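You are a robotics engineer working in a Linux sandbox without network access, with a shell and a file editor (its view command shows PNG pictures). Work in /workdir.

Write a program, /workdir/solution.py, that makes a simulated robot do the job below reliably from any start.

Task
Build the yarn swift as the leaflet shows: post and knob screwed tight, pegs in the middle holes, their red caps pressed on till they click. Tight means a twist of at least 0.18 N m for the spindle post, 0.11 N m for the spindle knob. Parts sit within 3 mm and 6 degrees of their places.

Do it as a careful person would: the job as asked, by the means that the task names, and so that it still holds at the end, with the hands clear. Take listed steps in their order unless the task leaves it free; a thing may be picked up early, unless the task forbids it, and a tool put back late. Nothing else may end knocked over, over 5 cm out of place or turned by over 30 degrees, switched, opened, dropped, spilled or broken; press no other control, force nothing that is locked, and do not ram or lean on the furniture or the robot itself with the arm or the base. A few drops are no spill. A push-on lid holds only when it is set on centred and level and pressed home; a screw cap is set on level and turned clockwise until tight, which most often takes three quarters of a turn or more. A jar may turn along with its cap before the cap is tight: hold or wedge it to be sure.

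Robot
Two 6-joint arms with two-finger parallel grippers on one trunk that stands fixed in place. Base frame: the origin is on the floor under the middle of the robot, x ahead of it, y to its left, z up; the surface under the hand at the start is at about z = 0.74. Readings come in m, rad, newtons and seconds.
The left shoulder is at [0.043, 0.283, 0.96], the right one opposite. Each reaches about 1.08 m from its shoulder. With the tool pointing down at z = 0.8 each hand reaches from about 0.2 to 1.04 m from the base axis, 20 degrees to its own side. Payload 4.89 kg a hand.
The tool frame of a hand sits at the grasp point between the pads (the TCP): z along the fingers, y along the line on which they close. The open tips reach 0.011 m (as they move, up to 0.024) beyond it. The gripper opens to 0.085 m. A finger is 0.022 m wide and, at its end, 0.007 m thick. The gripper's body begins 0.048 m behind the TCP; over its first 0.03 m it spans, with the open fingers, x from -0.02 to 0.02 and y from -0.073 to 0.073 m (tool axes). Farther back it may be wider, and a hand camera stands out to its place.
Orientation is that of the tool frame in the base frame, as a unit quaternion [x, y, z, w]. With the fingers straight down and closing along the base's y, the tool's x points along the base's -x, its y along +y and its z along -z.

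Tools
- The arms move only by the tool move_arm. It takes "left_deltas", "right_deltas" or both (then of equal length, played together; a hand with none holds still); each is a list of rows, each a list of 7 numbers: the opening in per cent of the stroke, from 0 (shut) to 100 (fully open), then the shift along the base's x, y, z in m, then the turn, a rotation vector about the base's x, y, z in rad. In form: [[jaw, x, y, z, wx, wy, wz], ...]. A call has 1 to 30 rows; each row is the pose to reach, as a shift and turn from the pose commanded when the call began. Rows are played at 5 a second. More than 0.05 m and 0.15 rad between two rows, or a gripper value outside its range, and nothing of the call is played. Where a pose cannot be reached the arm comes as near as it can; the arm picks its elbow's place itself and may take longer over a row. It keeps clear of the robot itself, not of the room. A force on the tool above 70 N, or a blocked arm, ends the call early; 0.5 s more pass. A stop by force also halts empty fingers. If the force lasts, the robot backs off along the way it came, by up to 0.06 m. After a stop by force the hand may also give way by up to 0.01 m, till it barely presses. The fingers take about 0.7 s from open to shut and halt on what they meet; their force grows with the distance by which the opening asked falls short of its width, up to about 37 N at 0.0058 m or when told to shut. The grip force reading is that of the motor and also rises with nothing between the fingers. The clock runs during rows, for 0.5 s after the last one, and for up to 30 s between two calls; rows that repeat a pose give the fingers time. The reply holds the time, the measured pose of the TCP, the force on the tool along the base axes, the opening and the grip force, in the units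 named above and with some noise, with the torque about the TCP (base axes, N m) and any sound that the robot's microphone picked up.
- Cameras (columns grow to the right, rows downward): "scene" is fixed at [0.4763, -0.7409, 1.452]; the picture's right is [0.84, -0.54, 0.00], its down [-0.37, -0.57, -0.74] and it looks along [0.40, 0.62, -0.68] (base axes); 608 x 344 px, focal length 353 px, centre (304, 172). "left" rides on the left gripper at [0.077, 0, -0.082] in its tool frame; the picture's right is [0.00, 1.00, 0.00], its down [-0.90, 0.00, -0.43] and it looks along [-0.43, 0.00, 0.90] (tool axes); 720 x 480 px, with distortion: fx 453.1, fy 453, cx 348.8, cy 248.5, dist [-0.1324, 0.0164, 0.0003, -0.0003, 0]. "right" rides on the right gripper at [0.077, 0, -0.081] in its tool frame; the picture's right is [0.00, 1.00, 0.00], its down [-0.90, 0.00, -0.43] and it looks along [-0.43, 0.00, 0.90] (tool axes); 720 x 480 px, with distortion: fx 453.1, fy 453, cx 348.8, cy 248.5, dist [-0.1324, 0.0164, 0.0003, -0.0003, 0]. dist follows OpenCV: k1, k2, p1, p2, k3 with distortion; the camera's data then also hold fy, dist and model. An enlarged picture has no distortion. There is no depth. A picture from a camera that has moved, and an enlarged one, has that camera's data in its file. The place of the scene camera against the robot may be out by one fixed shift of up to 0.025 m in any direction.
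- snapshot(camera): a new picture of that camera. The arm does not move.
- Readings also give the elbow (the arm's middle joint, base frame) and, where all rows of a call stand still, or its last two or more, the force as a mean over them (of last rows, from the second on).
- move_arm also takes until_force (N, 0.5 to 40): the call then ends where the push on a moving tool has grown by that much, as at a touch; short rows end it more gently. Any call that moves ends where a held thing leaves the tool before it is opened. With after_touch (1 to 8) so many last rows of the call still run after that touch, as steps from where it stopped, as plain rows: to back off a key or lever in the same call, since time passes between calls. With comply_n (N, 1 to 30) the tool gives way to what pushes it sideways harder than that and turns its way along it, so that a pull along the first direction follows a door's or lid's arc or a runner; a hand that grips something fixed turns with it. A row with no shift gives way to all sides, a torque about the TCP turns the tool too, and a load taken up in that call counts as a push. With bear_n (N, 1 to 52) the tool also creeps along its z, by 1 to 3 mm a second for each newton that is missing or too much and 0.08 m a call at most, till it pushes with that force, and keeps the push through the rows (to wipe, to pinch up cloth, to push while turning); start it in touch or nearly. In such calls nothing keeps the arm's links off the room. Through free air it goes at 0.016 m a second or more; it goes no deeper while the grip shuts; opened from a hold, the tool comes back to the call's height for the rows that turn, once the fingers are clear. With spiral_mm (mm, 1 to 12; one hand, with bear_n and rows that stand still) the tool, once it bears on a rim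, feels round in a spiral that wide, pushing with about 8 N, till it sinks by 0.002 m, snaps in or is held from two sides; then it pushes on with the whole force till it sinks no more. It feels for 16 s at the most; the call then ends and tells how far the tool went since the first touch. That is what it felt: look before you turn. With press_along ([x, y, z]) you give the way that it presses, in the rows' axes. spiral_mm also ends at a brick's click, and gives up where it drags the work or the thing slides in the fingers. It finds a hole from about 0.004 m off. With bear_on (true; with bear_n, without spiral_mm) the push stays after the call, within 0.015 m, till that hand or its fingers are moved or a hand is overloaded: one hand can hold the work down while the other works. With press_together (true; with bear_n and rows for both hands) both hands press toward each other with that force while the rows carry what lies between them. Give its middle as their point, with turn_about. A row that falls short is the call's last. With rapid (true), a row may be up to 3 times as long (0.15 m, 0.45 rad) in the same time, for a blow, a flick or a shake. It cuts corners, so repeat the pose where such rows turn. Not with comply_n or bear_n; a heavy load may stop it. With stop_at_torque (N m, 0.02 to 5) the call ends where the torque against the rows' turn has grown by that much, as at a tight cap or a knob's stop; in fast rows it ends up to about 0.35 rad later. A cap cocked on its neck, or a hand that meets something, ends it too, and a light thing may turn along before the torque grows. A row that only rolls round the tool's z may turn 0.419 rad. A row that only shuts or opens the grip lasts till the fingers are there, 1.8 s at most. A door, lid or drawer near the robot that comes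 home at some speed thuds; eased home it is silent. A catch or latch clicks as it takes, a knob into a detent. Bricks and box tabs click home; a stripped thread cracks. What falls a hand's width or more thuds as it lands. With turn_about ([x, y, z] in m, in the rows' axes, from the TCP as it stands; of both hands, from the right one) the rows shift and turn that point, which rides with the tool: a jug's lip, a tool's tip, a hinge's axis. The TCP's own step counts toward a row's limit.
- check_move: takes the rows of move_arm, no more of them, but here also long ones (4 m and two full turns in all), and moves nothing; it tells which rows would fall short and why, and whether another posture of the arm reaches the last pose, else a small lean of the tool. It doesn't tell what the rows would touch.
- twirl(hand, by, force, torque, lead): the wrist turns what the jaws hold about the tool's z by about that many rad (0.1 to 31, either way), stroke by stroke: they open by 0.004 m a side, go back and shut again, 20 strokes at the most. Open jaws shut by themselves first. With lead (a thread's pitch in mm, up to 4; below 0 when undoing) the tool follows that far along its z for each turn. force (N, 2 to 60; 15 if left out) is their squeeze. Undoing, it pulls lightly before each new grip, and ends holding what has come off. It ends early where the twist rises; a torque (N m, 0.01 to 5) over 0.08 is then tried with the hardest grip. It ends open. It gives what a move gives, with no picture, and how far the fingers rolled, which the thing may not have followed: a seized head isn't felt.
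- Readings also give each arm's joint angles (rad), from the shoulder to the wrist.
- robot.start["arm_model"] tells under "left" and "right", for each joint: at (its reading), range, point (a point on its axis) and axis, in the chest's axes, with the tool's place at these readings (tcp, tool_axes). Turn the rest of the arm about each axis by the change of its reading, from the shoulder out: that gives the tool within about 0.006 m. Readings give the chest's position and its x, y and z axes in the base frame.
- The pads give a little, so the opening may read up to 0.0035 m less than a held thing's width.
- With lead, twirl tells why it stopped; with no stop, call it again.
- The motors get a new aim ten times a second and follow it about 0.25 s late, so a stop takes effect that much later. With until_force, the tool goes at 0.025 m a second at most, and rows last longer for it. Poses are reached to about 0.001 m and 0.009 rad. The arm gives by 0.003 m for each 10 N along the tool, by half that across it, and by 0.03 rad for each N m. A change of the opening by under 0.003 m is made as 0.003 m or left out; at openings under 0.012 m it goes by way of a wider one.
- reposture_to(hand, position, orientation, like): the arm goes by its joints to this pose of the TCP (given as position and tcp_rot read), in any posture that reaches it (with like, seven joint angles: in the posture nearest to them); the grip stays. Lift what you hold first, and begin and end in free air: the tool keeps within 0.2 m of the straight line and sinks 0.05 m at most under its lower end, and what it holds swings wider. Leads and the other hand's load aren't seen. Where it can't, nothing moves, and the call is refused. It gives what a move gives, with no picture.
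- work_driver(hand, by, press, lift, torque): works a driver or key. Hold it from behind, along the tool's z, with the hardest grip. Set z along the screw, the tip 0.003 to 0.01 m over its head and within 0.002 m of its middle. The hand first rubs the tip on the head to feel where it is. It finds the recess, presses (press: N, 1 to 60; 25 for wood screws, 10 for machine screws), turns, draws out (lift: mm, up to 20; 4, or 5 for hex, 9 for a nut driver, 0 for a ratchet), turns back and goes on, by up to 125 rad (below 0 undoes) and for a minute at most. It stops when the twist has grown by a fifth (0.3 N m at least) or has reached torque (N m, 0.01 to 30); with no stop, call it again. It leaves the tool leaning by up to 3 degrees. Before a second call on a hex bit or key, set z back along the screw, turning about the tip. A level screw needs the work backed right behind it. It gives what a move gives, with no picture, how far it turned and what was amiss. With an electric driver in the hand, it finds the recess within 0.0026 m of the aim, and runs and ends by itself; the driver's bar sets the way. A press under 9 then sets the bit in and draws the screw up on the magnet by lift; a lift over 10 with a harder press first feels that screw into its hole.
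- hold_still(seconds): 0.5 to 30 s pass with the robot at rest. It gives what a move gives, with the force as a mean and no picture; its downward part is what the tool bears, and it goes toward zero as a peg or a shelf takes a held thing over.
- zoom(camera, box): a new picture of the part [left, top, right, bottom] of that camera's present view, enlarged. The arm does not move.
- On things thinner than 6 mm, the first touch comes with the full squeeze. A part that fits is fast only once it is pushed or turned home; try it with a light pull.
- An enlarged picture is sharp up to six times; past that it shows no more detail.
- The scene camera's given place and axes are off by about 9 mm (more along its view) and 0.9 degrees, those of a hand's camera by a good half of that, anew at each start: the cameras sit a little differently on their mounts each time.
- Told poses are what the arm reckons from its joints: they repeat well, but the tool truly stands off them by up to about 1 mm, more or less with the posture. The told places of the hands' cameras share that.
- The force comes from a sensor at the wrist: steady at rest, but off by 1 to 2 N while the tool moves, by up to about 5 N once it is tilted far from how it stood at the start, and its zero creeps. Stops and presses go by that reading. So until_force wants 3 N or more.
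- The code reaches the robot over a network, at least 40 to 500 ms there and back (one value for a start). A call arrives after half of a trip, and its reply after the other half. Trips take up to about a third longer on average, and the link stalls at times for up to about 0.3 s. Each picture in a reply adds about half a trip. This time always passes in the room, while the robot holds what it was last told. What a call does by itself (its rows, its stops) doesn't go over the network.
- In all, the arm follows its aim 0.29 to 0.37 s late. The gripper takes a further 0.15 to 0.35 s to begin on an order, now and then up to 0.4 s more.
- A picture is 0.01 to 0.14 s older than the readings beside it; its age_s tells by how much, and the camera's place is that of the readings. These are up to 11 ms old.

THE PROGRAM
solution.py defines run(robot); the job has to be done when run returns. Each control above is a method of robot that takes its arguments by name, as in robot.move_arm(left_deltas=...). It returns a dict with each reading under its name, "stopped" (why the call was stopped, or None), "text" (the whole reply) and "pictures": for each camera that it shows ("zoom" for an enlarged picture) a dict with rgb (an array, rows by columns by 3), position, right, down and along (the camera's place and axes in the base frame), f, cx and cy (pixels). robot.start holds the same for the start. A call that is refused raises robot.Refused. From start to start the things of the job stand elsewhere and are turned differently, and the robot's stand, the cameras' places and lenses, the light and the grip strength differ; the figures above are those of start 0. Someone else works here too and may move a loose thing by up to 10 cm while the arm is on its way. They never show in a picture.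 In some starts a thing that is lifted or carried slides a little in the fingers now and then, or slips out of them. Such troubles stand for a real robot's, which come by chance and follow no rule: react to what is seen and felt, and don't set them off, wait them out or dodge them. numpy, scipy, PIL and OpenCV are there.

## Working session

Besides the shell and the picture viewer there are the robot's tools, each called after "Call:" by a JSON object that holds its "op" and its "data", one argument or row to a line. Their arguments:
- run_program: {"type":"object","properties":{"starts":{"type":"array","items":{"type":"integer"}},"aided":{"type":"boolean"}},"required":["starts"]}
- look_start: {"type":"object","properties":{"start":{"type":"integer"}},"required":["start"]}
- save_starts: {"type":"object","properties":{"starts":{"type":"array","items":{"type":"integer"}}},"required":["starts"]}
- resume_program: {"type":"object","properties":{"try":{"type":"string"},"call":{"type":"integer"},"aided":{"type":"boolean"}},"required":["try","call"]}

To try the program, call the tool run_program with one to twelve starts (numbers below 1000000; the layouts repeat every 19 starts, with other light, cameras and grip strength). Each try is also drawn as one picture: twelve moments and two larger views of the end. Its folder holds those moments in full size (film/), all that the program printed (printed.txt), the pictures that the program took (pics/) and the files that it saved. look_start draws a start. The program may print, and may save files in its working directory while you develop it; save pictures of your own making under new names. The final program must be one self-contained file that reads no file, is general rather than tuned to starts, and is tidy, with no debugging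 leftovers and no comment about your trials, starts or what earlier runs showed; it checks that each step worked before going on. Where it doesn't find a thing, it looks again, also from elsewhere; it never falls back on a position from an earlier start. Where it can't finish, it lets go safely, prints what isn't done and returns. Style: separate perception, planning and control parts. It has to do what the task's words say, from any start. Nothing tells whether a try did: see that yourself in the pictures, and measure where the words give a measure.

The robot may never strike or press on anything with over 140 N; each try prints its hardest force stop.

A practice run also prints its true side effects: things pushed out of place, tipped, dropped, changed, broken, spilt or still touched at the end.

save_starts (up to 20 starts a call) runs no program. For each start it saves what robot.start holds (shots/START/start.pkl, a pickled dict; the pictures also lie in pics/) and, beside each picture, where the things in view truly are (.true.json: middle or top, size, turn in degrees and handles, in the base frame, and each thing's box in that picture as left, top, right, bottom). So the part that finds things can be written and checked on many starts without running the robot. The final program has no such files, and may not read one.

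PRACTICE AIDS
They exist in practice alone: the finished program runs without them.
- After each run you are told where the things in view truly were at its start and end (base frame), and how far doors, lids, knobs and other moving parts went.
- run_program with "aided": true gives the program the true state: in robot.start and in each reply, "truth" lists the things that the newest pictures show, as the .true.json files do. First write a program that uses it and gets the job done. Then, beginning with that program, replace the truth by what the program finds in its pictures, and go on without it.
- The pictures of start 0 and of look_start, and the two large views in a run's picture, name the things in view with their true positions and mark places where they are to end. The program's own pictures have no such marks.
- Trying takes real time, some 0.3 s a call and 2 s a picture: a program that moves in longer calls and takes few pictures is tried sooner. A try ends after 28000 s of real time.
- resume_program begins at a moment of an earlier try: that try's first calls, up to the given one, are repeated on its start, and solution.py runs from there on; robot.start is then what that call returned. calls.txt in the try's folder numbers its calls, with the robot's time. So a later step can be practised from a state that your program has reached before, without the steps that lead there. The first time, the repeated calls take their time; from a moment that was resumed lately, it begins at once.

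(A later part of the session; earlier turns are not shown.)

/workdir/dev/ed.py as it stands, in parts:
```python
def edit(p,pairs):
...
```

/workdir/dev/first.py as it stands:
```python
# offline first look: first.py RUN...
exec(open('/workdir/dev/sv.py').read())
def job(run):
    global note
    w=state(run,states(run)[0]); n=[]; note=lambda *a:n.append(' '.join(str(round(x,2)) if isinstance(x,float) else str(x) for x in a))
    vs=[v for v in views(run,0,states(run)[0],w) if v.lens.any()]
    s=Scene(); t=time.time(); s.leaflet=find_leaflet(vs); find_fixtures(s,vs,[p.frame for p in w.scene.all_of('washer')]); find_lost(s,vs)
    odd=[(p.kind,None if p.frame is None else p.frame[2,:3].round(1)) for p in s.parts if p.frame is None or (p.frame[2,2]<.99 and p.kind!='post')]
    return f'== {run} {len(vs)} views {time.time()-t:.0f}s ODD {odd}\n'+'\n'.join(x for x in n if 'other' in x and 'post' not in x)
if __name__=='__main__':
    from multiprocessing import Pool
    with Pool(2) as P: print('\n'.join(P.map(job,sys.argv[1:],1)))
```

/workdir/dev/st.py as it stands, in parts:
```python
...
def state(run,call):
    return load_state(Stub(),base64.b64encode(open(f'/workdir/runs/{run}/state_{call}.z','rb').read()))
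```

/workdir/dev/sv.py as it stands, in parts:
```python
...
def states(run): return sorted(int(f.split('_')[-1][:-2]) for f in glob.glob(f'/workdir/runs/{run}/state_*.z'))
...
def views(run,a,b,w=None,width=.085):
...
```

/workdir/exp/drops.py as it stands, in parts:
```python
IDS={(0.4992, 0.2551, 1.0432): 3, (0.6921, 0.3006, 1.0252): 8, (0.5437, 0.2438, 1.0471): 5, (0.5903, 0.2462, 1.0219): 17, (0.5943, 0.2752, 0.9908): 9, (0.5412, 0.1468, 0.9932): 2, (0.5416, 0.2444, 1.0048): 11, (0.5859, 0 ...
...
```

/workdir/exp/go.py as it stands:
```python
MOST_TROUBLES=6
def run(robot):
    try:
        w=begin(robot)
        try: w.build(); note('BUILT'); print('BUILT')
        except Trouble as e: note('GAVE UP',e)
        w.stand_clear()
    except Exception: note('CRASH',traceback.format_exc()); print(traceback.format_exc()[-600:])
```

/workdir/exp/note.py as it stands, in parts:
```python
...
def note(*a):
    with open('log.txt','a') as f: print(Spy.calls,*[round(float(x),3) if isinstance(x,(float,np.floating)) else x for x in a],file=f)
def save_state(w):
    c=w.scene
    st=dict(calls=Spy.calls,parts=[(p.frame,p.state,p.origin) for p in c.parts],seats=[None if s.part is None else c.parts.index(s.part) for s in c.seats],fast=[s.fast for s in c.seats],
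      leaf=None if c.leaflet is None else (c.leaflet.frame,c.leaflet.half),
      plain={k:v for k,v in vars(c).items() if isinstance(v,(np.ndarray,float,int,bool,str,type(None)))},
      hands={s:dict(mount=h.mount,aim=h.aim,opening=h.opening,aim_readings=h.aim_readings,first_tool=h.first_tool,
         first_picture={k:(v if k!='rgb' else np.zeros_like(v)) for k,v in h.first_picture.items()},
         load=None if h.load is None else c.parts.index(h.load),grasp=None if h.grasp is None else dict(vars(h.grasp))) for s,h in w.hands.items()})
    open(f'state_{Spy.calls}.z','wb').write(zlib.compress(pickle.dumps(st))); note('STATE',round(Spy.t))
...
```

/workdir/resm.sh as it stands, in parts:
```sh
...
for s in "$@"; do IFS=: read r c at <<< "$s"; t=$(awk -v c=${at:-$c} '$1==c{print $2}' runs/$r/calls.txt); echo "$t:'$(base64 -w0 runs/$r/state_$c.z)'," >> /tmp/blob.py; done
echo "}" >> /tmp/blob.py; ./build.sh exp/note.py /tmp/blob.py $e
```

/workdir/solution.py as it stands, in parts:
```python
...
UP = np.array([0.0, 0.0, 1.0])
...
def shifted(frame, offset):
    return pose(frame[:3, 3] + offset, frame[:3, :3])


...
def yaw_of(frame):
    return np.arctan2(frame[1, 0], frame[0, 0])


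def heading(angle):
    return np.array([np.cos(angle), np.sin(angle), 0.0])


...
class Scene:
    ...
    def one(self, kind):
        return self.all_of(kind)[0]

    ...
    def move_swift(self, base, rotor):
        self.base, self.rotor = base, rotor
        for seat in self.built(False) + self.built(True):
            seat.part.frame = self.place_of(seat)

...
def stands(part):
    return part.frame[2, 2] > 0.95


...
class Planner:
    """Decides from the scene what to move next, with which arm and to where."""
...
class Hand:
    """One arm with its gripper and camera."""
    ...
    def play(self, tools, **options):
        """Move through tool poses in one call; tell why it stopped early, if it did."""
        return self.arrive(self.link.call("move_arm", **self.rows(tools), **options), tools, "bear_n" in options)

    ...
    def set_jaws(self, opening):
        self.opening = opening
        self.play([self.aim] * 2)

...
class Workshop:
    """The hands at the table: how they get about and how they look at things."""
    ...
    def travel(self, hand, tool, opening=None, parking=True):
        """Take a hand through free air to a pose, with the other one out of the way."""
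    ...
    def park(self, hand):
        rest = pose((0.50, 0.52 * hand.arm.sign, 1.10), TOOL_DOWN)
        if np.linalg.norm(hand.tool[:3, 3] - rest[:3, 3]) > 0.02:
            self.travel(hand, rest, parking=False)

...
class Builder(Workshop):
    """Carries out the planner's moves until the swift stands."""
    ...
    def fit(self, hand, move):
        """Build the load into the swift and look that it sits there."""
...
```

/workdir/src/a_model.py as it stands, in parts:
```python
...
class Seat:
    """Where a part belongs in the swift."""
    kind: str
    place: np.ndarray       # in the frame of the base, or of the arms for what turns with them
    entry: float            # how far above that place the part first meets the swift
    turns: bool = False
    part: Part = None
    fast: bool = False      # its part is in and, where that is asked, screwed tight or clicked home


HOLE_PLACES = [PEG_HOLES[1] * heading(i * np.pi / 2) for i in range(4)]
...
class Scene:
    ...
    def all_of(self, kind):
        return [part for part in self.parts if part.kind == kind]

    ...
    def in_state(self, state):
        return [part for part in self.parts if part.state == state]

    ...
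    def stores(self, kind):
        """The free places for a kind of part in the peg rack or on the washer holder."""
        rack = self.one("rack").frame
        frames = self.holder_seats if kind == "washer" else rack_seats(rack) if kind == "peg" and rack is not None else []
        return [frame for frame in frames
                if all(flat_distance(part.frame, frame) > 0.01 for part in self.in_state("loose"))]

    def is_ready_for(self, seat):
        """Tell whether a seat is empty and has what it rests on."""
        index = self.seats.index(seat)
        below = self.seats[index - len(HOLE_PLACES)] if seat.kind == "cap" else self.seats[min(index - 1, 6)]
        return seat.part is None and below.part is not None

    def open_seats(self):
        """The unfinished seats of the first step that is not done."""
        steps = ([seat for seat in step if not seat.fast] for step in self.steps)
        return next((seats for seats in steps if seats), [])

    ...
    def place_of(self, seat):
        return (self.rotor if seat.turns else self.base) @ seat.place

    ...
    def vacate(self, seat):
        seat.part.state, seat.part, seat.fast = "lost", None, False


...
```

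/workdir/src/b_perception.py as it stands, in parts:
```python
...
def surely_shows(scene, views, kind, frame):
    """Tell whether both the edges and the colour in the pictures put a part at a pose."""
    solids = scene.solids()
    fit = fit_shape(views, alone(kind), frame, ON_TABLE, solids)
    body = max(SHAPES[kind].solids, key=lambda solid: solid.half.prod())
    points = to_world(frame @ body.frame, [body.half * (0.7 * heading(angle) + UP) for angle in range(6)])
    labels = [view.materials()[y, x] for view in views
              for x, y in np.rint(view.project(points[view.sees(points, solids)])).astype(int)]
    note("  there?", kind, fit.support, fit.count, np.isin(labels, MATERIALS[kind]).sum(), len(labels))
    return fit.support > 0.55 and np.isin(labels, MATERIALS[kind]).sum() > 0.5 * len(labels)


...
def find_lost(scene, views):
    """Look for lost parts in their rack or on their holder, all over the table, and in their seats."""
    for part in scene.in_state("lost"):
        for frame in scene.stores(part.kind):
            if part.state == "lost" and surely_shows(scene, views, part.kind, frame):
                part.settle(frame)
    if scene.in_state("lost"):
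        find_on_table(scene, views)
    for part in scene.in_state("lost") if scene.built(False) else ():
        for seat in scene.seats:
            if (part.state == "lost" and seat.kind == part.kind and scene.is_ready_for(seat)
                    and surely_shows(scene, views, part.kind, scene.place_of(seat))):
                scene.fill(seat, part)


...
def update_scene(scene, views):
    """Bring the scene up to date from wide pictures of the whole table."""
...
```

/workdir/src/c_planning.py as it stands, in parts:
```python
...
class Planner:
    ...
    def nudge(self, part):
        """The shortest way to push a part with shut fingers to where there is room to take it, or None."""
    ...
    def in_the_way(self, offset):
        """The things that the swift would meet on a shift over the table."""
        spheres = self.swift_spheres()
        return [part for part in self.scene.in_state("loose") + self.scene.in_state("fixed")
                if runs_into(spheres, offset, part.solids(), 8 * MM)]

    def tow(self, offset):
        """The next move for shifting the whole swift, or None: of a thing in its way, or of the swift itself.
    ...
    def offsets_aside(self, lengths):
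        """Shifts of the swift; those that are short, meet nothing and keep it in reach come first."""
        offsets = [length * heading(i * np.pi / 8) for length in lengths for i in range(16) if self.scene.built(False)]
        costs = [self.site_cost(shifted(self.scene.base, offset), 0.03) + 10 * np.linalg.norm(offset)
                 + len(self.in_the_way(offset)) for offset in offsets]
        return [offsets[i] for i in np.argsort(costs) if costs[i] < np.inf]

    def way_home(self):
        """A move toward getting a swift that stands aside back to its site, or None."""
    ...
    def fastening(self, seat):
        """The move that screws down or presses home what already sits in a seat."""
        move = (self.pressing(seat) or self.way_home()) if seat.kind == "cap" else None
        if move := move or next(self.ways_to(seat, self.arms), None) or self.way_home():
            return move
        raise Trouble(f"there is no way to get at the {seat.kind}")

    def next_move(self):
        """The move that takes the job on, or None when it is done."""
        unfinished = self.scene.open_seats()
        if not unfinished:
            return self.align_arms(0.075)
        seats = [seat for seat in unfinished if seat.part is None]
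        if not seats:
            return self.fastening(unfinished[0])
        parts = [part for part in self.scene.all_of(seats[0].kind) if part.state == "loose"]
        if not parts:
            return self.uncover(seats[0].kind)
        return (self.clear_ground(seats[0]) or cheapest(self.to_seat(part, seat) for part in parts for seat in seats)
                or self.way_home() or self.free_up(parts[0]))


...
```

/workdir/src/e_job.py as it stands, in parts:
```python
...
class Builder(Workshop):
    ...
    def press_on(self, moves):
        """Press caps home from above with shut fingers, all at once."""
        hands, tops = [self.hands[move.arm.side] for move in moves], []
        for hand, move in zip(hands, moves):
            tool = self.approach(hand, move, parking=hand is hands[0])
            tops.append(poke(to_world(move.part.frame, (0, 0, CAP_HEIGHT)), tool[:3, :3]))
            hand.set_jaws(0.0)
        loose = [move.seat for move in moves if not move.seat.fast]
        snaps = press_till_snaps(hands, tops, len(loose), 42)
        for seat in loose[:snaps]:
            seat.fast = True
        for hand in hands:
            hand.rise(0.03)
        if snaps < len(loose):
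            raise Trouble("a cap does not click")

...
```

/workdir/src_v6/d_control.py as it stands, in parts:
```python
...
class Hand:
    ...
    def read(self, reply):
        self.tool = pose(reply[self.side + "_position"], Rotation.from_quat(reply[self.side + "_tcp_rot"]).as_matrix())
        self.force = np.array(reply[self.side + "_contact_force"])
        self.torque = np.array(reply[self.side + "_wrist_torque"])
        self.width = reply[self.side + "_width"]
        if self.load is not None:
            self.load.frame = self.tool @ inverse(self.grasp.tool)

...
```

```bash
cd /workdir && python3 - <<'E'
exec(open('dev/ed.py').read())
edit('src/a_model.py',[(("    def is_ready_for(self, seat):","    def open_seats"),""),
("""    fast: bool = False      # its part is in and, where that is asked, screwed tight or clicked home
""","""    fast: bool = False      # its part is in and, where that is asked, screwed tight or clicked home
    presses: int = 0
""")])
edit('src/b_perception.py',[("""        for seat in scene.seats:
            if (part.state == "lost" and seat.kind == part.kind and scene.is_ready_for(seat)
""","""        for seat in scene.open_seats():
            if (part.state == "lost" and seat.kind == part.kind and seat.part is None
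""")])
edit('src/c_planning.py',[("return self.fastening(unfinished[0])","return self.fastening(min(unfinished, key=lambda seat: seat.presses))")])
edit('src/e_job.py',[("""        for seat in loose[:snaps]:
            seat.fast = True
""","""        for i, seat in enumerate(loose):
            seat.fast, seat.presses = i < snaps, seat.presses + 1
""")])
edit('exp/note.py',[("(np.ndarray,float,int,bool,str,type(None)))}","(np.ndarray,float,int,bool,str,type(None))) or k=='holder_seats'}")])
E
cat > /tmp/t.py <<'E'
# surely_shows on real surveys: true positives and false positives
exec(open('/workdir/dev/sv.py').read())
def test(run,call,a,b):
    w=state(run,call); s=w.scene; s.holder_seats=[p.frame for p in state(run,states(run)[0]).scene.all_of('washer')]; vs=[v for v in views(run,a,b,w) if v.lens.any()]; print('==',run,call,len(vs),[x.kind for x in s.open_seats()])
    for seat in s.open_seats():
        if seat.part is None: print(' neg',surely_shows(s,vs,seat.kind,s.place_of(seat)))
    for k in ('peg','washer'):
        for f in s.stores(k)[:2]: print(' neg store',surely_shows(s,vs,k,f))
        for p in [p for p in s.all_of(k) if p.state=='loose'][:2]:
            p.state='lost'; print(' pos store',surely_shows(s,vs,k,p.frame)); p.state='loose'
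    built=[x for x in s.seats if x.part is not None]
    for seat in built[-2:][::-1]:
        f=s.place_of(seat); s.vacate(seat); print(' pos',surely_shows(s,vs,seat.kind,f))
import re
for run in sys.argv[1:]:
    L=open(f'/workdir/runs/{run}/log.txt').read().split('\n'); seen=set()
    for l in L:
        if 'survey lost' in l:
            c=int(l.split()[0]); st=[x for x in states(run) if x>=c]
            if not st: continue
            k=len(state(run,st[0]).scene.in_state('built'))
            if k in seen or k==0: continue
            seen.add(k); test(run,st[0],c-17,c)
E
timeout 550 python3 /tmp/t.py 048_start0 048_start4 048_start11 048_start15 048_start7 047_start5 047_start6 047_start9 047_start10 047_start12| paste -sd' ' | sed 's/==/\n==/g; s/  there? //g; s/\(0\.[0-9][0-9]\)[0-9]*/\1/g; s/True/T\n/g; s/False/F\n/g' | paste -sd'|' | sed 's/|==/\n==/g' | cut -c1-330
```

```text
== 048_start0 573 8 ['cap', 'cap', 'cap', 'cap'] cap 0.19 140 0 18  neg F| cap 0.33 90 1 12  neg F| cap 0.20 152 0 21  neg F| peg 0.10 379 0 24  neg store F| peg 0.11 370 0 24  neg store F| washer 0.33 253 0 33  neg store F| washer 0.25 290 0 36  neg store F| cap 0.63 102 6 12  pos F| peg 0.68 422 24 24  pos T| 
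== 048_start0 735 8 [] peg 0.08 379 0 24  neg store F| peg 0.10 371 0 24  neg store F| washer 0.31 256 0 33  neg store F| washer 0.25 290 0 36  neg store F| cap 0.85 150 6 19  pos F| cap 0.79 89 5 12  pos F| 
== 048_start4 375 8 ['knob'] knob 0.22 233 0 29  neg F| peg 0.82 377 24 24  pos store T| peg 0.73 375 24 24  pos store T| washer 0.29 293 0 36  neg store F| washer 0.32 287 0 36  neg store F| washer 0.50 256 28 28  pos F| upper arm 0.56 1171 15 24  pos T| 
== 048_start4 725 8 [] peg 0.12 377 4 24  neg store F| peg 0.11 374 3 24  neg store F| washer 0.28 293 0 36  neg store F| washer 0.29 287 0 36  neg store F| cap 0.67 88 4 12  pos F| cap 0.61 141 6 14  pos F| 
== 048_start11 165 8 ['post'] post 0.09 625 2 30  neg F| peg 0.80 379 24 24  pos store T| peg 0.73 374 24 24  pos store T| washer 0.76 293 36 36  pos store T| washer 0.80 288 36 36  pos store T| upper base 0.61 558 26 27  pos T| lower base 0.58 796 27 30  pos T| 
== 048_start11 707 8 [] peg 0.11 379 3 24  neg store F| peg 0.14 374 4 24  neg store F| washer 0.19 293 0 36  neg store F| washer 0.25 287 0 36  neg store F| cap 0.65 103 7 12  pos T| cap 0.76 134 7 16  pos F| 
== 048_start15 338 8 ['lower arm'] lower arm 0.08 1137 0 24  neg F| peg 0.87 379 24 24  pos store T| peg 0.85 375 24 24  pos store T| washer 0.23 291 0 36  neg store F| washer 0.65 286 34 36  pos store T| spacer 0.79 300 27 27  pos T| washer 0.17 209 0 26  pos F| 
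== 048_start15 438 8 ['knob'] knob 0.16 231 0 29  neg F| peg 0.86 379 24 24  pos store T| peg 0.82 375 24 24  pos store T| washer 0.23 291 0 36  neg store F| washer 0.29 286 0 36  neg store F| washer 0.54 253 27 29  pos F| upper arm 0.69 1124 16 24  pos T| 
== 048_start7 137 8 ['upper base'] upper base 0.17 512 1 28  neg F| peg 0.83 407 24 24  pos store T| peg 0.76 410 24 24  pos store T| washer 0.78 249 29 30  pos store T| washer 0.76 280 32 35  pos store T| lower base 0.76 711 26 28  pos T| 
== 048_start7 205 8 ['post'] post 0.09 563 1 30  neg F| peg 0.84 405 23 24  pos store T| peg 0.78 411 23 24  pos store T| washer 0.80 251 30 30  pos store T| washer 0.75 279 35 36  pos store T| upper base 0.62 521 28 28  pos T| lower base 0.65 721 26 29  pos T| 
== 048_start7 603 8 ['peg', 'peg'] peg 0.15 213 8 12  neg F| peg 0.13 487 5 26  neg F| peg 0.10 407 0 24  neg store F| peg 0.12 411 0 24  neg store F| peg 0.69 420 18 18  pos store T| peg 0.55 620 35 36  pos store T| washer 0.25 243 0 30  neg store F| washer 0.33 278 0 35  neg store F| peg 0.58 207 6 6  pos T| peg 0.62 342 18 18
== 048_start7 666 8 ['peg'] peg 0.14 498 5 26  neg F| peg 0.10 407 0 24  neg store F| peg 0.11 409 0 24  neg store F| peg 0.57 627 34 36  pos store T| washer 0.18 243 0 30  neg store F| washer 0.30 277 0 35  neg store F| peg 0.64 206 6 6  pos T| peg 0.57 213 12 12  pos T| 
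== 047_start5 697 8 [] peg 0.08 383 0 24  neg store F| peg 0.10 378 0 24  neg store F| washer 0.30 286 0 36  neg store F| washer 0.22 294 0 36  neg store F| cap 0.85 90 9 12  pos T| cap 0.85 163 6 18  pos F| 
== 047_start6 372 8 ['knob'] knob 0.21 246 0 30  neg F| peg 0.84 383 24 24  pos store T| peg 0.78 376 24 24  pos store T| washer 0.26 293 0 36  neg store F| washer 0.28 286 0 36  neg store F| washer 0.65 254 22 28  pos T| upper arm 0.77 1163 16 27  pos T| 
== 047_start6 833 8 [] peg 0.08 382 0 24  neg store F| peg 0.10 376 0 24  neg store F| washer 0.24 293 0 36  neg store F| washer 0.29 286 0 36  neg store F| cap 0.93 193 10 26  pos F| cap 0.95 94 6 12  pos F| 
== 047_start9 324 8 ['lower arm'] lower arm 0.06 1157 0 22  neg F| peg 0.69 464 30 30  pos store T| peg 0.68 480 30 30  pos store T| washer 0.21 222 0 27  neg store F| washer 0.80 233 26 29  pos store T| spacer 0.83 255 23 23  pos T| washer 0.16 177 0 21  pos F| 
== 047_start9 789 8 [] peg 0.11 460 6 30  neg store F| peg 0.13 476 6 30  neg store F| washer 0.21 231 0 27  neg store F| washer 0.27 235 0 30  neg store F| cap 0.85 148 7 19  pos F| cap 0.96 58 2 6  pos F| 
== 047_start10 721 8 [] peg 0.10 379 0 24  neg store F| peg 0.12 334 0 18  neg store F| washer 0.22 288 0 36  neg store F| washer 0.30 254 0 33  neg store F| cap 0.98 149 7 15  pos F| cap 0.86 92 3 12  pos F| 
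== 047_start12 715 8 [] peg 0.12 431 7 27  neg store F| peg 0.15 472 6 30  neg store F| washer 0.19 237 0 29  neg store F| washer 0.22 217 0 28  neg store F| cap 0.83 150 5 18  pos F| cap 0.78 65 2 6  pos F|
```

```bash
cd /workdir && python3 - <<'E'
exec(open('dev/ed.py').read())
edit('src/b_perception.py',[("(0.7 * heading(angle) + UP)","(0.6 * heading(angle) + 0.4 * UP)"),("return fit.support > 0.55 and np.isin","return fit.support > 0.45 and np.isin")])
edit('exp/drops.py',[("""                else:
                    way=""","""                elif isinstance(how,tuple):
                    W=Hand.shop; c=W.scene; r,a,z=how; d=heading(yaw_of(c.base)+a) if r>0 else 0
                    spots=[c.base[:3,3]+r*heading(yaw_of(c.base)+np.pi/4+i*np.pi/2+a) for i in range(4)] if r>0 else [c.one('rack').frame[:3,3]+(a,-r,0)]
                    p=min(spots,key=lambda p:np.linalg.norm(p-self.load.frame[:3,3])); p[2]=z
                    _count[k]+=100; W.travel(self,shifted(self.aim,p-self.load.frame[:3,3])); _count[k]-=100
                    self.opening=keep+.018; self.play([self.aim]*4); self.set_jaws(keep)
                else:
                    way=""")])
E
cat > exp/force.py <<'E'
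# practice only: forced tows, shoves and nudges.  FORCE[start] = [(action, kind of the open seat, seats of that kind still open, part kind)]
_init=Workshop.__init__
def init(self,robot): _init(self,robot); Hand.shop=self
Workshop.__init__=init
_next=Planner.next_move; _done=set(); _shove=[]
def next_move(self):
    c=self.scene; seats=[s for s in c.open_seats() if s.part is None]
    for job in FORCE.get(IDS.get(tuple(Hand.shop.link.robot.start['left_position'])),[]):
        act,kind,n,what=job
        if job in _done or not seats or seats[0].kind!=kind or len(seats)>n: continue
        if act=='nudge':
            ps=[p for p in c.all_of(what) if p.state=='loose' and (what!='peg' or not stands(p))]
            if not ps: continue
            _done.add(job); m=self.nudge(ps[0])
        elif act=='home': _done.add(job); m=self.way_home()
        else:
            _done.add(job); m=next((self.tow(o) for o in self.offsets_aside((.06,)) if not self.in_the_way(o) and self.tow(o)),None)
            if m and act=='shove': _shove.append(1)
        note('FORCE',job,m is not None and (m.goal-m.part.frame)[:2,3])
        if m: return m
    return _next(self)
Planner.next_move=next_move
_drag=Builder.drag
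def drag(self,hand,move):
    if not _shove: return _drag(self,hand,move)
    _shove.clear(); c=self.scene; keep=c.base,c.rotor; self.survey=lambda:None
    _drag(self,hand,move); del self.survey; self.park(hand); note('SHOVED to',c.base[:2,3]*1000); c.move_swift(*keep)
Builder.drag=drag
E
cat > exp/p49.py <<'E'
PLAN={0:[('cap',2,(.06,0,.87))],1:[('lower base',1,'lean')],2:[('peg',3,.5)],3:[('upper arm',1,'lean')],4:[('knob',1,(.06,0,.86))],6:[('cap',1,'lean'),('knob',1,'lean')],
 7:[('peg',2,(-.035,0.0,.80))],8:[('washer',2,(.05,0,.86))],15:[('lower arm',1,.4)],16:[('upper base',2,.4)],9:[('spacer',1,(.05,0,.84))]}
FORCE={0:[('nudge','lower base',1,'post')],5:[('nudge','lower base',1,'knob'),('tow','spacer',1,''),('shove','peg',3,'')],7:[('nudge','peg',4,'peg')],
 8:[('tow','cap',4,''),('home','cap',2,'')],9:[('shove','post',1,''),('nudge','knob',1,'cap')],3:[('tow','knob',1,'')]}
E
./build.sh exp/note.py exp/drops.py exp/force.py exp/p49.py exp/go.py && python3 -c "
exec(open('solution.py').read())" && (timeout 500 python3 dev/first.py 048_start1 047_start13 048_start4 048_start8| grep ==)
cat > /tmp/t.py <<'E'
exec(open('/workdir/dev/sv.py').read())
for run,call,a,b in (('048_start16',103,107,124),('048_start2',479,483,500),('047_start7',97,98,117)):
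    w=state(run,max(x for x in states(run) if x<=call)); s=w.scene; t=time.time(); update_scene(s,[v for v in views(run,a,b,w) if v.lens.any()]); print('==',run,time.time()-t,[p.kind for p in s.in_state('lost')])
E
timeout 400 python3 /tmp/t.py | grep -v check | cut -c1-170
```

```text
== 048_start1 8 views 19s ODD []
== 047_start13 8 views 14s ODD []
== 048_start4 8 views 18s ODD []
== 048_start8 8 views 20s ODD []
swift False [ 1.56 -2.27  0.  ] 0.0016447552508731533 0.6320630749014454 761
  other pose upper base 0.3190045248868778 442 0.328740157480315 508 [ 0.78 -0.41  0.76] [0. 1. 0.]
  other pose upper base 0.3190045248868778 442 0.8198019801980198 505 [ 0.79 -0.41  0.78] [ 0.02 -1.    0.  ]
 found? upper base [ 0.79 -0.41  0.78] [ 0.02 -1.    0.  ] 0.8198019801980198 505
== 048_start16 11.940324544906616 []
swift False [1.07 0.89 0.  ] 0.004141598426576465 0.6237513873473918 901
swift True [-0.08 -0.76  0.  ] 0.0012231621567235784 0.7272727272727273 2519
  there? peg 0.10443864229765012 383 3 24
  there? peg 0.10290237467018469 379 2 24
  there? peg 0.14814814814814814 324 3 18
 small peg 0.5442063212394714
  other pose peg 0.43209876543209874 81 0.6444444444444445 45 [0.82 0.01 0.75] [-1.  0.  0.]
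 found? peg [0.82 0.01 0.75] [-1.  0.  0.] 0.6444444444444445 45
 small peg 0.5283064246177673
  other pose peg 0.2863070539419087 241 0.2743682310469314 277 [ 0.78 -0.13  0.75] [-1. -0.  0.]
  other pose peg 0.2863070539419087 241 0.33630952380952384 336 [ 0.73 -0.17  0.77] [-0.95 -0.   -0.31]
 found? peg [ 0.71 -0.19  0.75] [-1.  0.  0.] 0.2863070539419087 241
 small peg 0.39998000860214233
  other pose peg 0.3595505617977528 89 0.4027777777777778 72 [ 0.83 -0.11  0.75] [-1.  0.  0.]
  other pose peg 0.4027777777777778 72 0.39285714285714285 84 [ 0.84 -0.11  0.75] [-0.99 -0.    0.16]
 found? peg [ 0.83 -0.11  0.75] [-1.  0.  0.] 0.4027777777777778 72
  there? peg 0.2944606413994169 343 7 18
  there? peg 0.10185185185185185 216 6 12
== 048_start2 13.092144966125488 ['peg']
  other pose lower base 0.16789215686274508 816 0.8704663212435233 579 [0.86 0.03 0.77] [-0.    0.5  -0.87]
 found? lower base [0.86 0.03 0.77] [-0.    0.5  -0.87] 0.8704663212435233 579
== 047_start7 7.5209736824035645 []
```

```bash
cd /workdir && ls && cat build.sh && cat exp/p49.py && wc -l src/*.py solution.py
```

```text
build.sh
dev
exp
pics
res.sh
resm.sh
runs
shots
solution.py
src
src_v1
src_v2
src_v3
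src_v4
src_v5
src_v6
start0
tools.py
#!/bin/bash
# build.sh [extra file]: concatenates src into solution.py; with an extra file, appends it (experiments)
cd /workdir; cat src/[a-e]_*.py $@ > solution.py; python3 -c "import ast;ast.parse(open('/workdir/solution.py').read())"
PLAN={0:[('cap',2,(.06,0,.87))],1:[('lower base',1,'lean')],2:[('peg',3,.5)],3:[('upper arm',1,'lean')],4:[('knob',1,(.06,0,.86))],6:[('cap',1,'lean'),('knob',1,'lean')],
 7:[('peg',2,(-.035,0.0,.80))],8:[('washer',2,(.05,0,.86))],15:[('lower arm',1,.4)],16:[('upper base',2,.4)],9:[('spacer',1,(.05,0,.84))]}
FORCE={0:[('nudge','lower base',1,'post')],5:[('nudge','lower base',1,'knob'),('tow','spacer',1,''),('shove','peg',3,'')],7:[('nudge','peg',4,'peg')],
 8:[('tow','cap',4,''),('home','cap',2,'')],9:[('shove','post',1,''),('nudge','knob',1,'cap')],3:[('tow','knob',1,'')]}
   384 src/a_model.py
   706 src/b_perception.py
   950 src/c_planning.py
   294 src/d_control.py
   420 src/e_job.py
  2867 solution.py
  5621 total
```

Call:
{"op": "run_program", "data": {
  "starts": [0,1,2,3,4,5,6,7,8,9,15,16],
  "aided": true
}}

```text
start 0: the program ran to its end; ended at 765 s after 348 calls; force stops 0; side effects: none; picture: runs/049_start0/film.png
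truly, at the start (base frame, m): 
truly, at the end (base frame, m): 
Looking again: something is in the way of the upper base
Looking again: something is in the way of the upper base
Looking again: something is in the way of the upper base
Looking again: something is in the way of the upper base
Looking again: something is in the way of the upper base
Looking again: something is in the way of the upper base
Looking again: something is in the way of the upper base

start 1: the program ran to its end; ended at 1573 s after 709 calls; force stops 0; side effects: none; picture: runs/049_start1/film.png
truly, at the start (base frame, m): 
truly, at the end (base frame, m): studded foot bar middle [0.733, -0.096, 0.756], turned -118.0 degrees; cross foot bar middle [0.733, -0.096, 0.751], turned 153.0 degrees; swift arm middle [0.733, -0.096, 0.824], turned 60.0 degrees; swift arm middle [0.733, -0.096, 0.824], turned -30.0 degrees; brass washer middle [0.733, -0.096, 0.834], turned -120.0 degrees; yarn peg middle [0.664, -0.217, 0.866], turned -90.0 degrees; yarn peg middle [0.611, -0.026, 0.866], turned -60.0 degrees; yarn peg middle [0.854, -0.166, 0.866], turned -75.0 degrees; yarn peg middle [0.802, 0.026, 0.866], turned -60.0 degrees; spindle post middle [0.733, -0.096, 0.804], turned 34.0 degrees; spindle knob middle [0.733, -0.096, 0.849], turned 50.0 degrees; peg cap middle [0.664, -0.217, 0.918], turned -95.0 degrees; peg cap middle [0.611, -0.026, 0.918], turned 108.0 degrees; peg cap middle [0.854, -0.166, 0.918], turned -98.0 degrees; peg cap middle [0.802, 0.026, 0.918], turned 152.0 degrees
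Looking again: the lower base left the right hand
Looking again: the spacer left the left hand
BUILT

start 2: the program ran to its end; ended at 1941 s after 848 calls; force stops 0; side effects: none; picture: runs/049_start2/film.png
truly, at the start (base frame, m): 
truly, at the end (base frame, m): studded foot bar middle [0.731, -0.08, 0.756], turned 61.0 degrees; cross foot bar middle [0.731, -0.08, 0.751], turned 152.0 degrees; swift arm middle [0.731, -0.08, 0.824], turned 60.0 degrees; swift arm middle [0.731, -0.08, 0.824], turned -30.0 degrees; brass washer middle [0.731, -0.08, 0.834], turned -121.0 degrees; yarn peg middle [0.662, -0.201, 0.866], turned -75.0 degrees; yarn peg middle [0.8, 0.042, 0.866], turned -149.0 degrees; yarn peg middle [0.851, -0.15, 0.867], turned -85.0 degrees; yarn peg middle [0.61, -0.009, 0.865], turned -60.0 degrees; spindle post middle [0.731, -0.08, 0.804], turned 155.0 degrees; spindle knob middle [0.731, -0.08, 0.849], turned 18.0 degrees; peg cap middle [0.662, -0.201, 0.918], turned -119.0 degrees; peg cap middle [0.8, 0.042, 0.918], turned 159.0 degrees; peg cap middle [0.851, -0.15, 0.919], turned -75.0 degrees; peg cap middle [0.61, -0.009, 0.917], turned 148.0 degrees
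Looking again: the peg left the right hand
Looking again: the seat of the peg is not where it was
Looking again: the cap does not sit right between the fingers
BUILT

start 3: the program ran to its end; ended at 1686 s after 792 calls; force stops 0; side effects: sw peg0 on the floor; picture: runs/049_start3/film.png
truly, at the start (base frame, m): 
truly, at the end (base frame, m): studded foot bar middle [0.681, -0.081, 0.756], turned 59.0 degrees; cross foot bar middle [0.681, -0.08, 0.751], turned 149.0 degrees; swift arm middle [0.682, -0.081, 0.824], turned -122.0 degrees; swift arm middle [0.682, -0.081, 0.824], turned -31.0 degrees; brass washer middle [0.681, -0.081, 0.834], turned -114.0 degrees; yarn peg middle [0.67, -0.212, 0.008], turned -38.0 degrees; yarn peg middle [0.818, -0.392, 0.747], turned -90.0 degrees; yarn peg middle [0.756, 0.038, 0.866], turned -27.0 degrees; yarn peg middle [0.562, -0.008, 0.866], turned -61.0 degrees; spindle post middle [0.681, -0.081, 0.804], turned 34.0 degrees; spindle knob middle [0.681, -0.081, 0.849], turned 106.0 degrees; peg cap middle [0.663, -0.198, 0.75], turned 166.0 degrees; peg cap middle [0.705, -0.187, 0.75], turned -76.0 degrees; peg cap middle [0.942, -0.216, 0.75], turned 37.0 degrees; peg cap middle [1.045, -0.412, 0.75], turned 1.0 degrees
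Looking again: the upper arm left the right hand
Looking again: something fell
Looking again: the seat of the peg is not where it was
Looking again: the seat of the peg is not where it was
Looking again: the seat of the peg is not where it was
Looking again: the seat of the peg is not where it was
Looking again: the seat of the peg is not where it was

start 4: the program ran to its end; ended at 1584 s after 739 calls; force stops 0; side effects: none; picture: runs/049_start4/film.png
truly, at the start (base frame, m): 
truly, at the end (base frame, m): studded foot bar middle [0.729, -0.121, 0.756], turned -124.0 degrees; cross foot bar middle [0.729, -0.121, 0.751], turned 146.0 degrees; swift arm middle [0.729, -0.121, 0.824], turned -130.0 degrees; swift arm middle [0.729, -0.121, 0.824], turned -40.0 degrees; brass washer middle [0.73, -0.121, 0.834], turned -120.0 degrees; yarn peg middle [0.64, -0.229, 0.866], turned -83.0 degrees; yarn peg middle [1.024, 0.009, 0.748], turned -19.0 degrees; yarn peg middle [0.819, -0.013, 0.866], turned -51.0 degrees; yarn peg middle [0.836, -0.211, 0.865], turned -85.0 degrees; spindle post middle [0.729, -0.121, 0.804], turned 143.0 degrees; spindle knob middle [0.729, -0.121, 0.849], turned -99.0 degrees; peg cap middle [0.839, -0.3, 0.75], turned -115.0 degrees; peg cap middle [0.769, -0.33, 0.75], turned -93.0 degrees; peg cap middle [0.76, -0.264, 0.75], turned -75.0 degrees; peg cap middle [0.979, -0.278, 0.75], turned 107.0 degrees
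Looking again: the post is not where it was
Looking again: the post is not where it was
Looking again: the knob left the right hand
Looking again: the peg is not seen in its seat
Looking again: there is no way to take the peg
Looking again: there is no way to take the peg
Looking again: there is no way to take the peg

start 5: the program ran to its end; ended at 1450 s after 724 calls; force stops 0; side effects: none; picture: runs/049_start5/film.png
truly, at the start (base frame, m): 
truly, at the end (base frame, m): studded foot bar middle [0.69, -0.113, 0.756], turned 66.0 degrees; cross foot bar middle [0.69, -0.113, 0.751], turned -23.0 degrees; swift arm middle [0.691, -0.113, 0.824], turned -114.0 degrees; swift arm middle [0.691, -0.113, 0.824], turned -25.0 degrees; brass washer middle [0.69, -0.113, 0.834], turned -113.0 degrees; yarn peg middle [0.634, -0.241, 0.866], turned -85.0 degrees; yarn peg middle [0.565, -0.053, 0.867], turned -40.0 degrees; yarn peg middle [0.818, -0.173, 0.866], turned -85.0 degrees; yarn peg middle [0.748, 0.015, 0.866], turned -69.0 degrees; spindle post middle [0.69, -0.113, 0.804], turned 159.0 degrees; spindle knob middle [0.69, -0.113, 0.849], turned 172.0 degrees; peg cap middle [0.748, 0.015, 0.918], turned 23.0 degrees; peg cap middle [0.818, -0.173, 0.917], turned -8.0 degrees; peg cap middle [0.633, -0.241, 0.918], turned -169.0 degrees; peg cap middle [0.565, -0.053, 0.919], turned 146.0 degrees
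Looking again: the seat of the peg is not where it was
BUILT

start 6: the program ran to its end; ended at 1907 s after 709 calls; force stops 0; side effects: none; picture: runs/049_start6/film.png
truly, at the start (base frame, m): 
truly, at the end (base frame, m): studded foot bar middle [0.733, -0.109, 0.756], turned 63.0 degrees; cross foot bar middle [0.733, -0.11, 0.751], turned -26.0 degrees; swift arm middle [0.733, -0.11, 0.824], turned 64.0 degrees; swift arm middle [0.733, -0.11, 0.824], turned -25.0 degrees; brass washer middle [0.732, -0.11, 0.834], turned -117.0 degrees; yarn peg middle [0.824, -0.227, 0.748], turned 93.0 degrees; yarn peg middle [0.834, -0.043, 0.755], turned 74.0 degrees; yarn peg middle [0.801, -0.248, 0.747], turned -87.0 degrees; yarn peg middle [0.605, -0.051, 0.865], turned -40.0 degrees; spindle post middle [0.733, -0.109, 0.804], turned 157.0 degrees; spindle knob middle [0.733, -0.109, 0.849], turned 151.0 degrees; peg cap middle [0.645, -0.155, 0.75], turned -52.0 degrees; peg cap middle [0.796, -0.268, 0.75], turned 160.0 degrees; peg cap middle [0.917, -0.248, 0.75], turned -63.0 degrees; peg cap middle [1.031, -0.272, 0.75], turned -104.0 degrees
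Looking again: the knob left the left hand
Looking again: the knob has to be gripped anew
Looking again: the knob lies another way
Looking again: the peg is not seen in its seat
Looking again: there is no way to take the peg
Looking again: there is no way to take the peg
Looking again: there is no way to take the peg

start 7: the program ran to its end; ended at 2353 s after 829 calls; force stops 0; side effects: none; picture: runs/049_start7/film.png
truly, at the start (base frame, m): 
truly, at the end (base frame, m): studded foot bar middle [0.69, -0.057, 0.756], turned 69.0 degrees; cross foot bar middle [0.689, -0.057, 0.751], turned 160.0 degrees; swift arm middle [0.689, -0.056, 0.824], turned -111.0 degrees; swift arm middle [0.689, -0.057, 0.824], turned -22.0 degrees; brass washer middle [0.69, -0.057, 0.834], turned -111.0 degrees; yarn peg middle [0.638, -0.186, 0.866], turned -82.0 degrees; yarn peg middle [0.559, -0.004, 0.865], turned -67.0 degrees; yarn peg middle [0.83, -0.25, 0.789], turned -90.0 degrees; yarn peg middle [0.819, -0.108, 0.867], turned -81.0 degrees; spindle post middle [0.69, -0.057, 0.804], turned -16.0 degrees; spindle knob middle [0.69, -0.057, 0.849], turned 86.0 degrees; peg cap middle [0.661, 0.151, 0.75], turned 43.0 degrees; peg cap middle [0.768, -0.196, 0.75], turned -65.0 degrees; peg cap middle [0.833, -0.224, 0.75], turned 127.0 degrees; peg cap middle [1.041, -0.204, 0.75], turned -70.0 degrees
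Looking again: the peg left the right hand
Looking again: a peg is missing
Looking again: a peg is missing
Looking again: a peg is missing
Looking again: a peg is missing
Looking again: there is no way to take the peg
Looking again: there is no way to take the peg

start 8: the program ran to its end; ended at 1596 s after 602 calls; force stops 0; side effects: none; picture: runs/049_start8/film.png
truly, at the start (base frame, m): 
truly, at the end (base frame, m): studded foot bar middle [0.708, -0.162, 0.756], turned -110.0 degrees; cross foot bar middle [0.708, -0.162, 0.751], turned -19.0 degrees; swift arm middle [0.708, -0.162, 0.824], turned 69.0 degrees; swift arm middle [0.708, -0.162, 0.824], turned -22.0 degrees; brass washer middle [0.691, -0.14, 0.764], turned -90.0 degrees; yarn peg middle [0.755, -0.335, 0.793], turned -90.0 degrees; yarn peg middle [0.805, -0.335, 0.793], turned -90.0 degrees; yarn peg middle [0.855, -0.335, 0.793], turned -90.0 degrees; yarn peg middle [0.905, -0.335, 0.793], turned -90.0 degrees; spindle post middle [0.708, -0.162, 0.804], turned 166.0 degrees; spindle knob middle [0.938, 0.082, 0.752], turned -78.0 degrees; peg cap middle [0.691, 0.03, 0.75], turned -73.0 degrees; peg cap middle [0.737, -0.258, 0.75], turned -68.0 degrees; peg cap middle [0.871, -0.274, 0.75], turned -80.0 degrees; peg cap middle [0.986, -0.3, 0.75], turned 49.0 degrees
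Looking again: the washer left the left hand
Looking again: a washer is missing
Looking again: a washer is missing
Looking again: a washer is missing
Looking again: a washer is missing
Looking again: a washer is missing
Looking again: a washer is missing

start 9: the program ran to its end; ended at 1879 s after 876 calls; force stops 0; side effects: none; picture: runs/049_start9/film.png
truly, at the start (base frame, m): 
truly, at the end (base frame, m): studded foot bar middle [0.73, -0.041, 0.756], turned 57.0 degrees; cross foot bar middle [0.73, -0.041, 0.751], turned -32.0 degrees; swift arm middle [0.73, -0.041, 0.824], turned 58.0 degrees; swift arm middle [0.73, -0.041, 0.824], turned -33.0 degrees; brass washer middle [0.73, -0.041, 0.834], turned -123.0 degrees; yarn peg middle [0.655, -0.159, 0.866], turned -37.0 degrees; yarn peg middle [0.613, 0.037, 0.865], turned -48.0 degrees; yarn peg middle [0.846, -0.118, 0.867], turned -81.0 degrees; yarn peg middle [0.805, 0.078, 0.866], turned -47.0 degrees; spindle knob middle [0.73, -0.041, 0.849], turned -55.0 degrees; peg cap middle [0.805, 0.078, 0.918], turned -73.0 degrees; peg cap middle [0.612, 0.037, 0.917], turned 33.0 degrees; peg cap middle [0.846, -0.118, 0.919], turned 13.0 degrees; peg cap middle [0.655, -0.159, 0.918], turned -50.0 degrees
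Looking again: the seat of the post is not where it was
Looking again: the spacer left the left hand
Looking again: the peg is not seen in its seat
BUILT

start 15: the program ran to its end; ended at 1714 s after 760 calls; force stops 0; side effects: none; picture: runs/049_start15/film.png
truly, at the start (base frame, m): 
truly, at the end (base frame, m): studded foot bar middle [0.735, -0.12, 0.756], turned 57.0 degrees; cross foot bar middle [0.735, -0.12, 0.751], turned -31.0 degrees; swift arm middle [0.735, -0.12, 0.824], turned 57.0 degrees; swift arm middle [0.735, -0.12, 0.824], turned 147.0 degrees; brass washer middle [0.735, -0.12, 0.834], turned -125.0 degrees; yarn peg middle [0.659, -0.238, 0.866], turned -63.0 degrees; yarn peg middle [0.618, -0.043, 0.865], turned -48.0 degrees; yarn peg middle [0.852, -0.197, 0.867], turned -78.0 degrees; yarn peg middle [0.811, -0.003, 0.866], turned -63.0 degrees; spindle post middle [0.735, -0.12, 0.804], turned -14.0 degrees; spindle knob middle [0.735, -0.12, 0.849], turned 52.0 degrees; peg cap middle [0.617, -0.043, 0.917], turned 64.0 degrees; peg cap middle [0.659, -0.238, 0.918], turned 174.0 degrees; peg cap middle [0.852, -0.197, 0.919], turned 142.0 degrees; peg cap middle [0.811, -0.003, 0.918], turned -84.0 degrees
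Looking again: the lower arm left the left hand
BUILT

start 16: the program ran to its end; ended at 694 s after 312 calls; force stops 0; side effects: none; picture: runs/049_start16/film.png
truly, at the start (base frame, m): 
truly, at the end (base frame, m): 
Looking again: the upper base left the right hand
Looking again: there is no way to take the upper base
Looking again: there is no way to take the upper base
Looking again: there is no way to take the upper base
Looking again: there is no way to take the upper base
Looking again: there is no way to take the upper base
Looking again: there is no way to take the upper base
```

```bash
cd /workdir && cat dev/lg.sh && for s in 0 1 2 3 4 5 6 7 8 9 15 16; do echo "== $s"; grep -E "FORCE|INJECT|TROUBLE|BUILT|CRASH" runs/049_start$s/log.txt | cut -c1-200; done
```

```text
#!/bin/bash
# lg.sh RUN FROM TO : log lines between two calls
awk -v a=$2 -v b=$3 '$1>=a && $1<=b' /workdir/runs/$1/log.txt | grep -v "${4:-check\|  firm\|slid?}" | cut -c1-150
== 0
52 FORCE ('nudge', 'lower base', 1, 'post') [ 0.01 -0.05]
93 TROUBLE something is in the way of the upper base
135 TROUBLE something is in the way of the upper base
176 TROUBLE something is in the way of the upper base
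219 TROUBLE something is in the way of the upper base
258 TROUBLE something is in the way of the upper base
298 TROUBLE something is in the way of the upper base
340 TROUBLE something is in the way of the upper base
== 1
82 INJECT lower base lean
85 TROUBLE the lower base left the right hand
270 TROUBLE the spacer left the left hand
708 BUILT
== 2
442 INJECT peg 0.5
444 TROUBLE the peg left the right hand
620 TROUBLE the seat of the peg is not where it was
701 TROUBLE the cap does not sit right between the fingers
847 BUILT
== 3
278 INJECT upper arm lean
281 TROUBLE the upper arm left the right hand
344 FORCE ('tow', 'knob', 1, '') [-0.04 -0.04]
551 TROUBLE something fell
625 TROUBLE the seat of the peg is not where it was
665 TROUBLE the seat of the peg is not where it was
705 TROUBLE the seat of the peg is not where it was
745 TROUBLE the seat of the peg is not where it was
785 TROUBLE the seat of the peg is not where it was
== 4
132 TROUBLE the post is not where it was
172 TROUBLE the post is not where it was
410 INJECT knob (0.06, 0, 0.86)
413 TROUBLE the knob left the right hand
631 TROUBLE the peg is not seen in its seat
702 TROUBLE there is no way to take the peg
720 TROUBLE there is no way to take the peg
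738 TROUBLE there is no way to take the peg
== 5
52 FORCE ('nudge', 'lower base', 1, 'knob') [0.05 0.  ]
246 FORCE ('tow', 'spacer', 1, '') [-0.04  0.04]
466 FORCE ('shove', 'peg', 3, '') [ 0.   -0.06]
489 TROUBLE the seat of the peg is not where it was
723 BUILT
== 6
331 INJECT knob lean
334 TROUBLE the knob left the left hand
365 TROUBLE the knob has to be gripped anew
393 TROUBLE the knob lies another way
617 TROUBLE the peg is not seen in its seat
671 TROUBLE there is no way to take the peg
690 TROUBLE there is no way to take the peg
708 TROUBLE there is no way to take the peg
== 7
445 INJECT peg (-0.035, 0.0, 0.8)
448 TROUBLE the peg left the right hand
586 TROUBLE a peg is missing
626 TROUBLE a peg is missing
666 TROUBLE a peg is missing
706 TROUBLE a peg is missing
746 FORCE ('nudge', 'peg', 4, 'peg') False
809 TROUBLE there is no way to take the peg
828 TROUBLE there is no way to take the peg
== 8
305 INJECT washer (0.05, 0, 0.86)
309 TROUBLE the washer left the left hand
401 TROUBLE a washer is missing
441 TROUBLE a washer is missing
481 TROUBLE a washer is missing
521 TROUBLE a washer is missing
561 TROUBLE a washer is missing
601 TROUBLE a washer is missing
== 9
139 FORCE ('shove', 'post', 1, '') [-0.02 -0.06]
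182 TROUBLE the seat of the post is not where it was
320 INJECT spacer (0.05, 0, 0.84)
323 TROUBLE the spacer left the left hand
493 FORCE ('nudge', 'knob', 1, 'cap') [0.05 0.  ]
656 TROUBLE the peg is not seen in its seat
875 BUILT
== 15
288 INJECT lower arm 0.4
290 TROUBLE the lower arm left the left hand
759 BUILT
== 16
101 INJECT upper base 0.4
103 TROUBLE the upper base left the right hand
219 TROUBLE there is no way to take the upper base
239 TROUBLE there is no way to take the upper base
257 TROUBLE there is no way to take the upper base
275 TROUBLE there is no way to take the upper base
293 TROUBLE there is no way to take the upper base
311 TROUBLE there is no way to take the upper base
```

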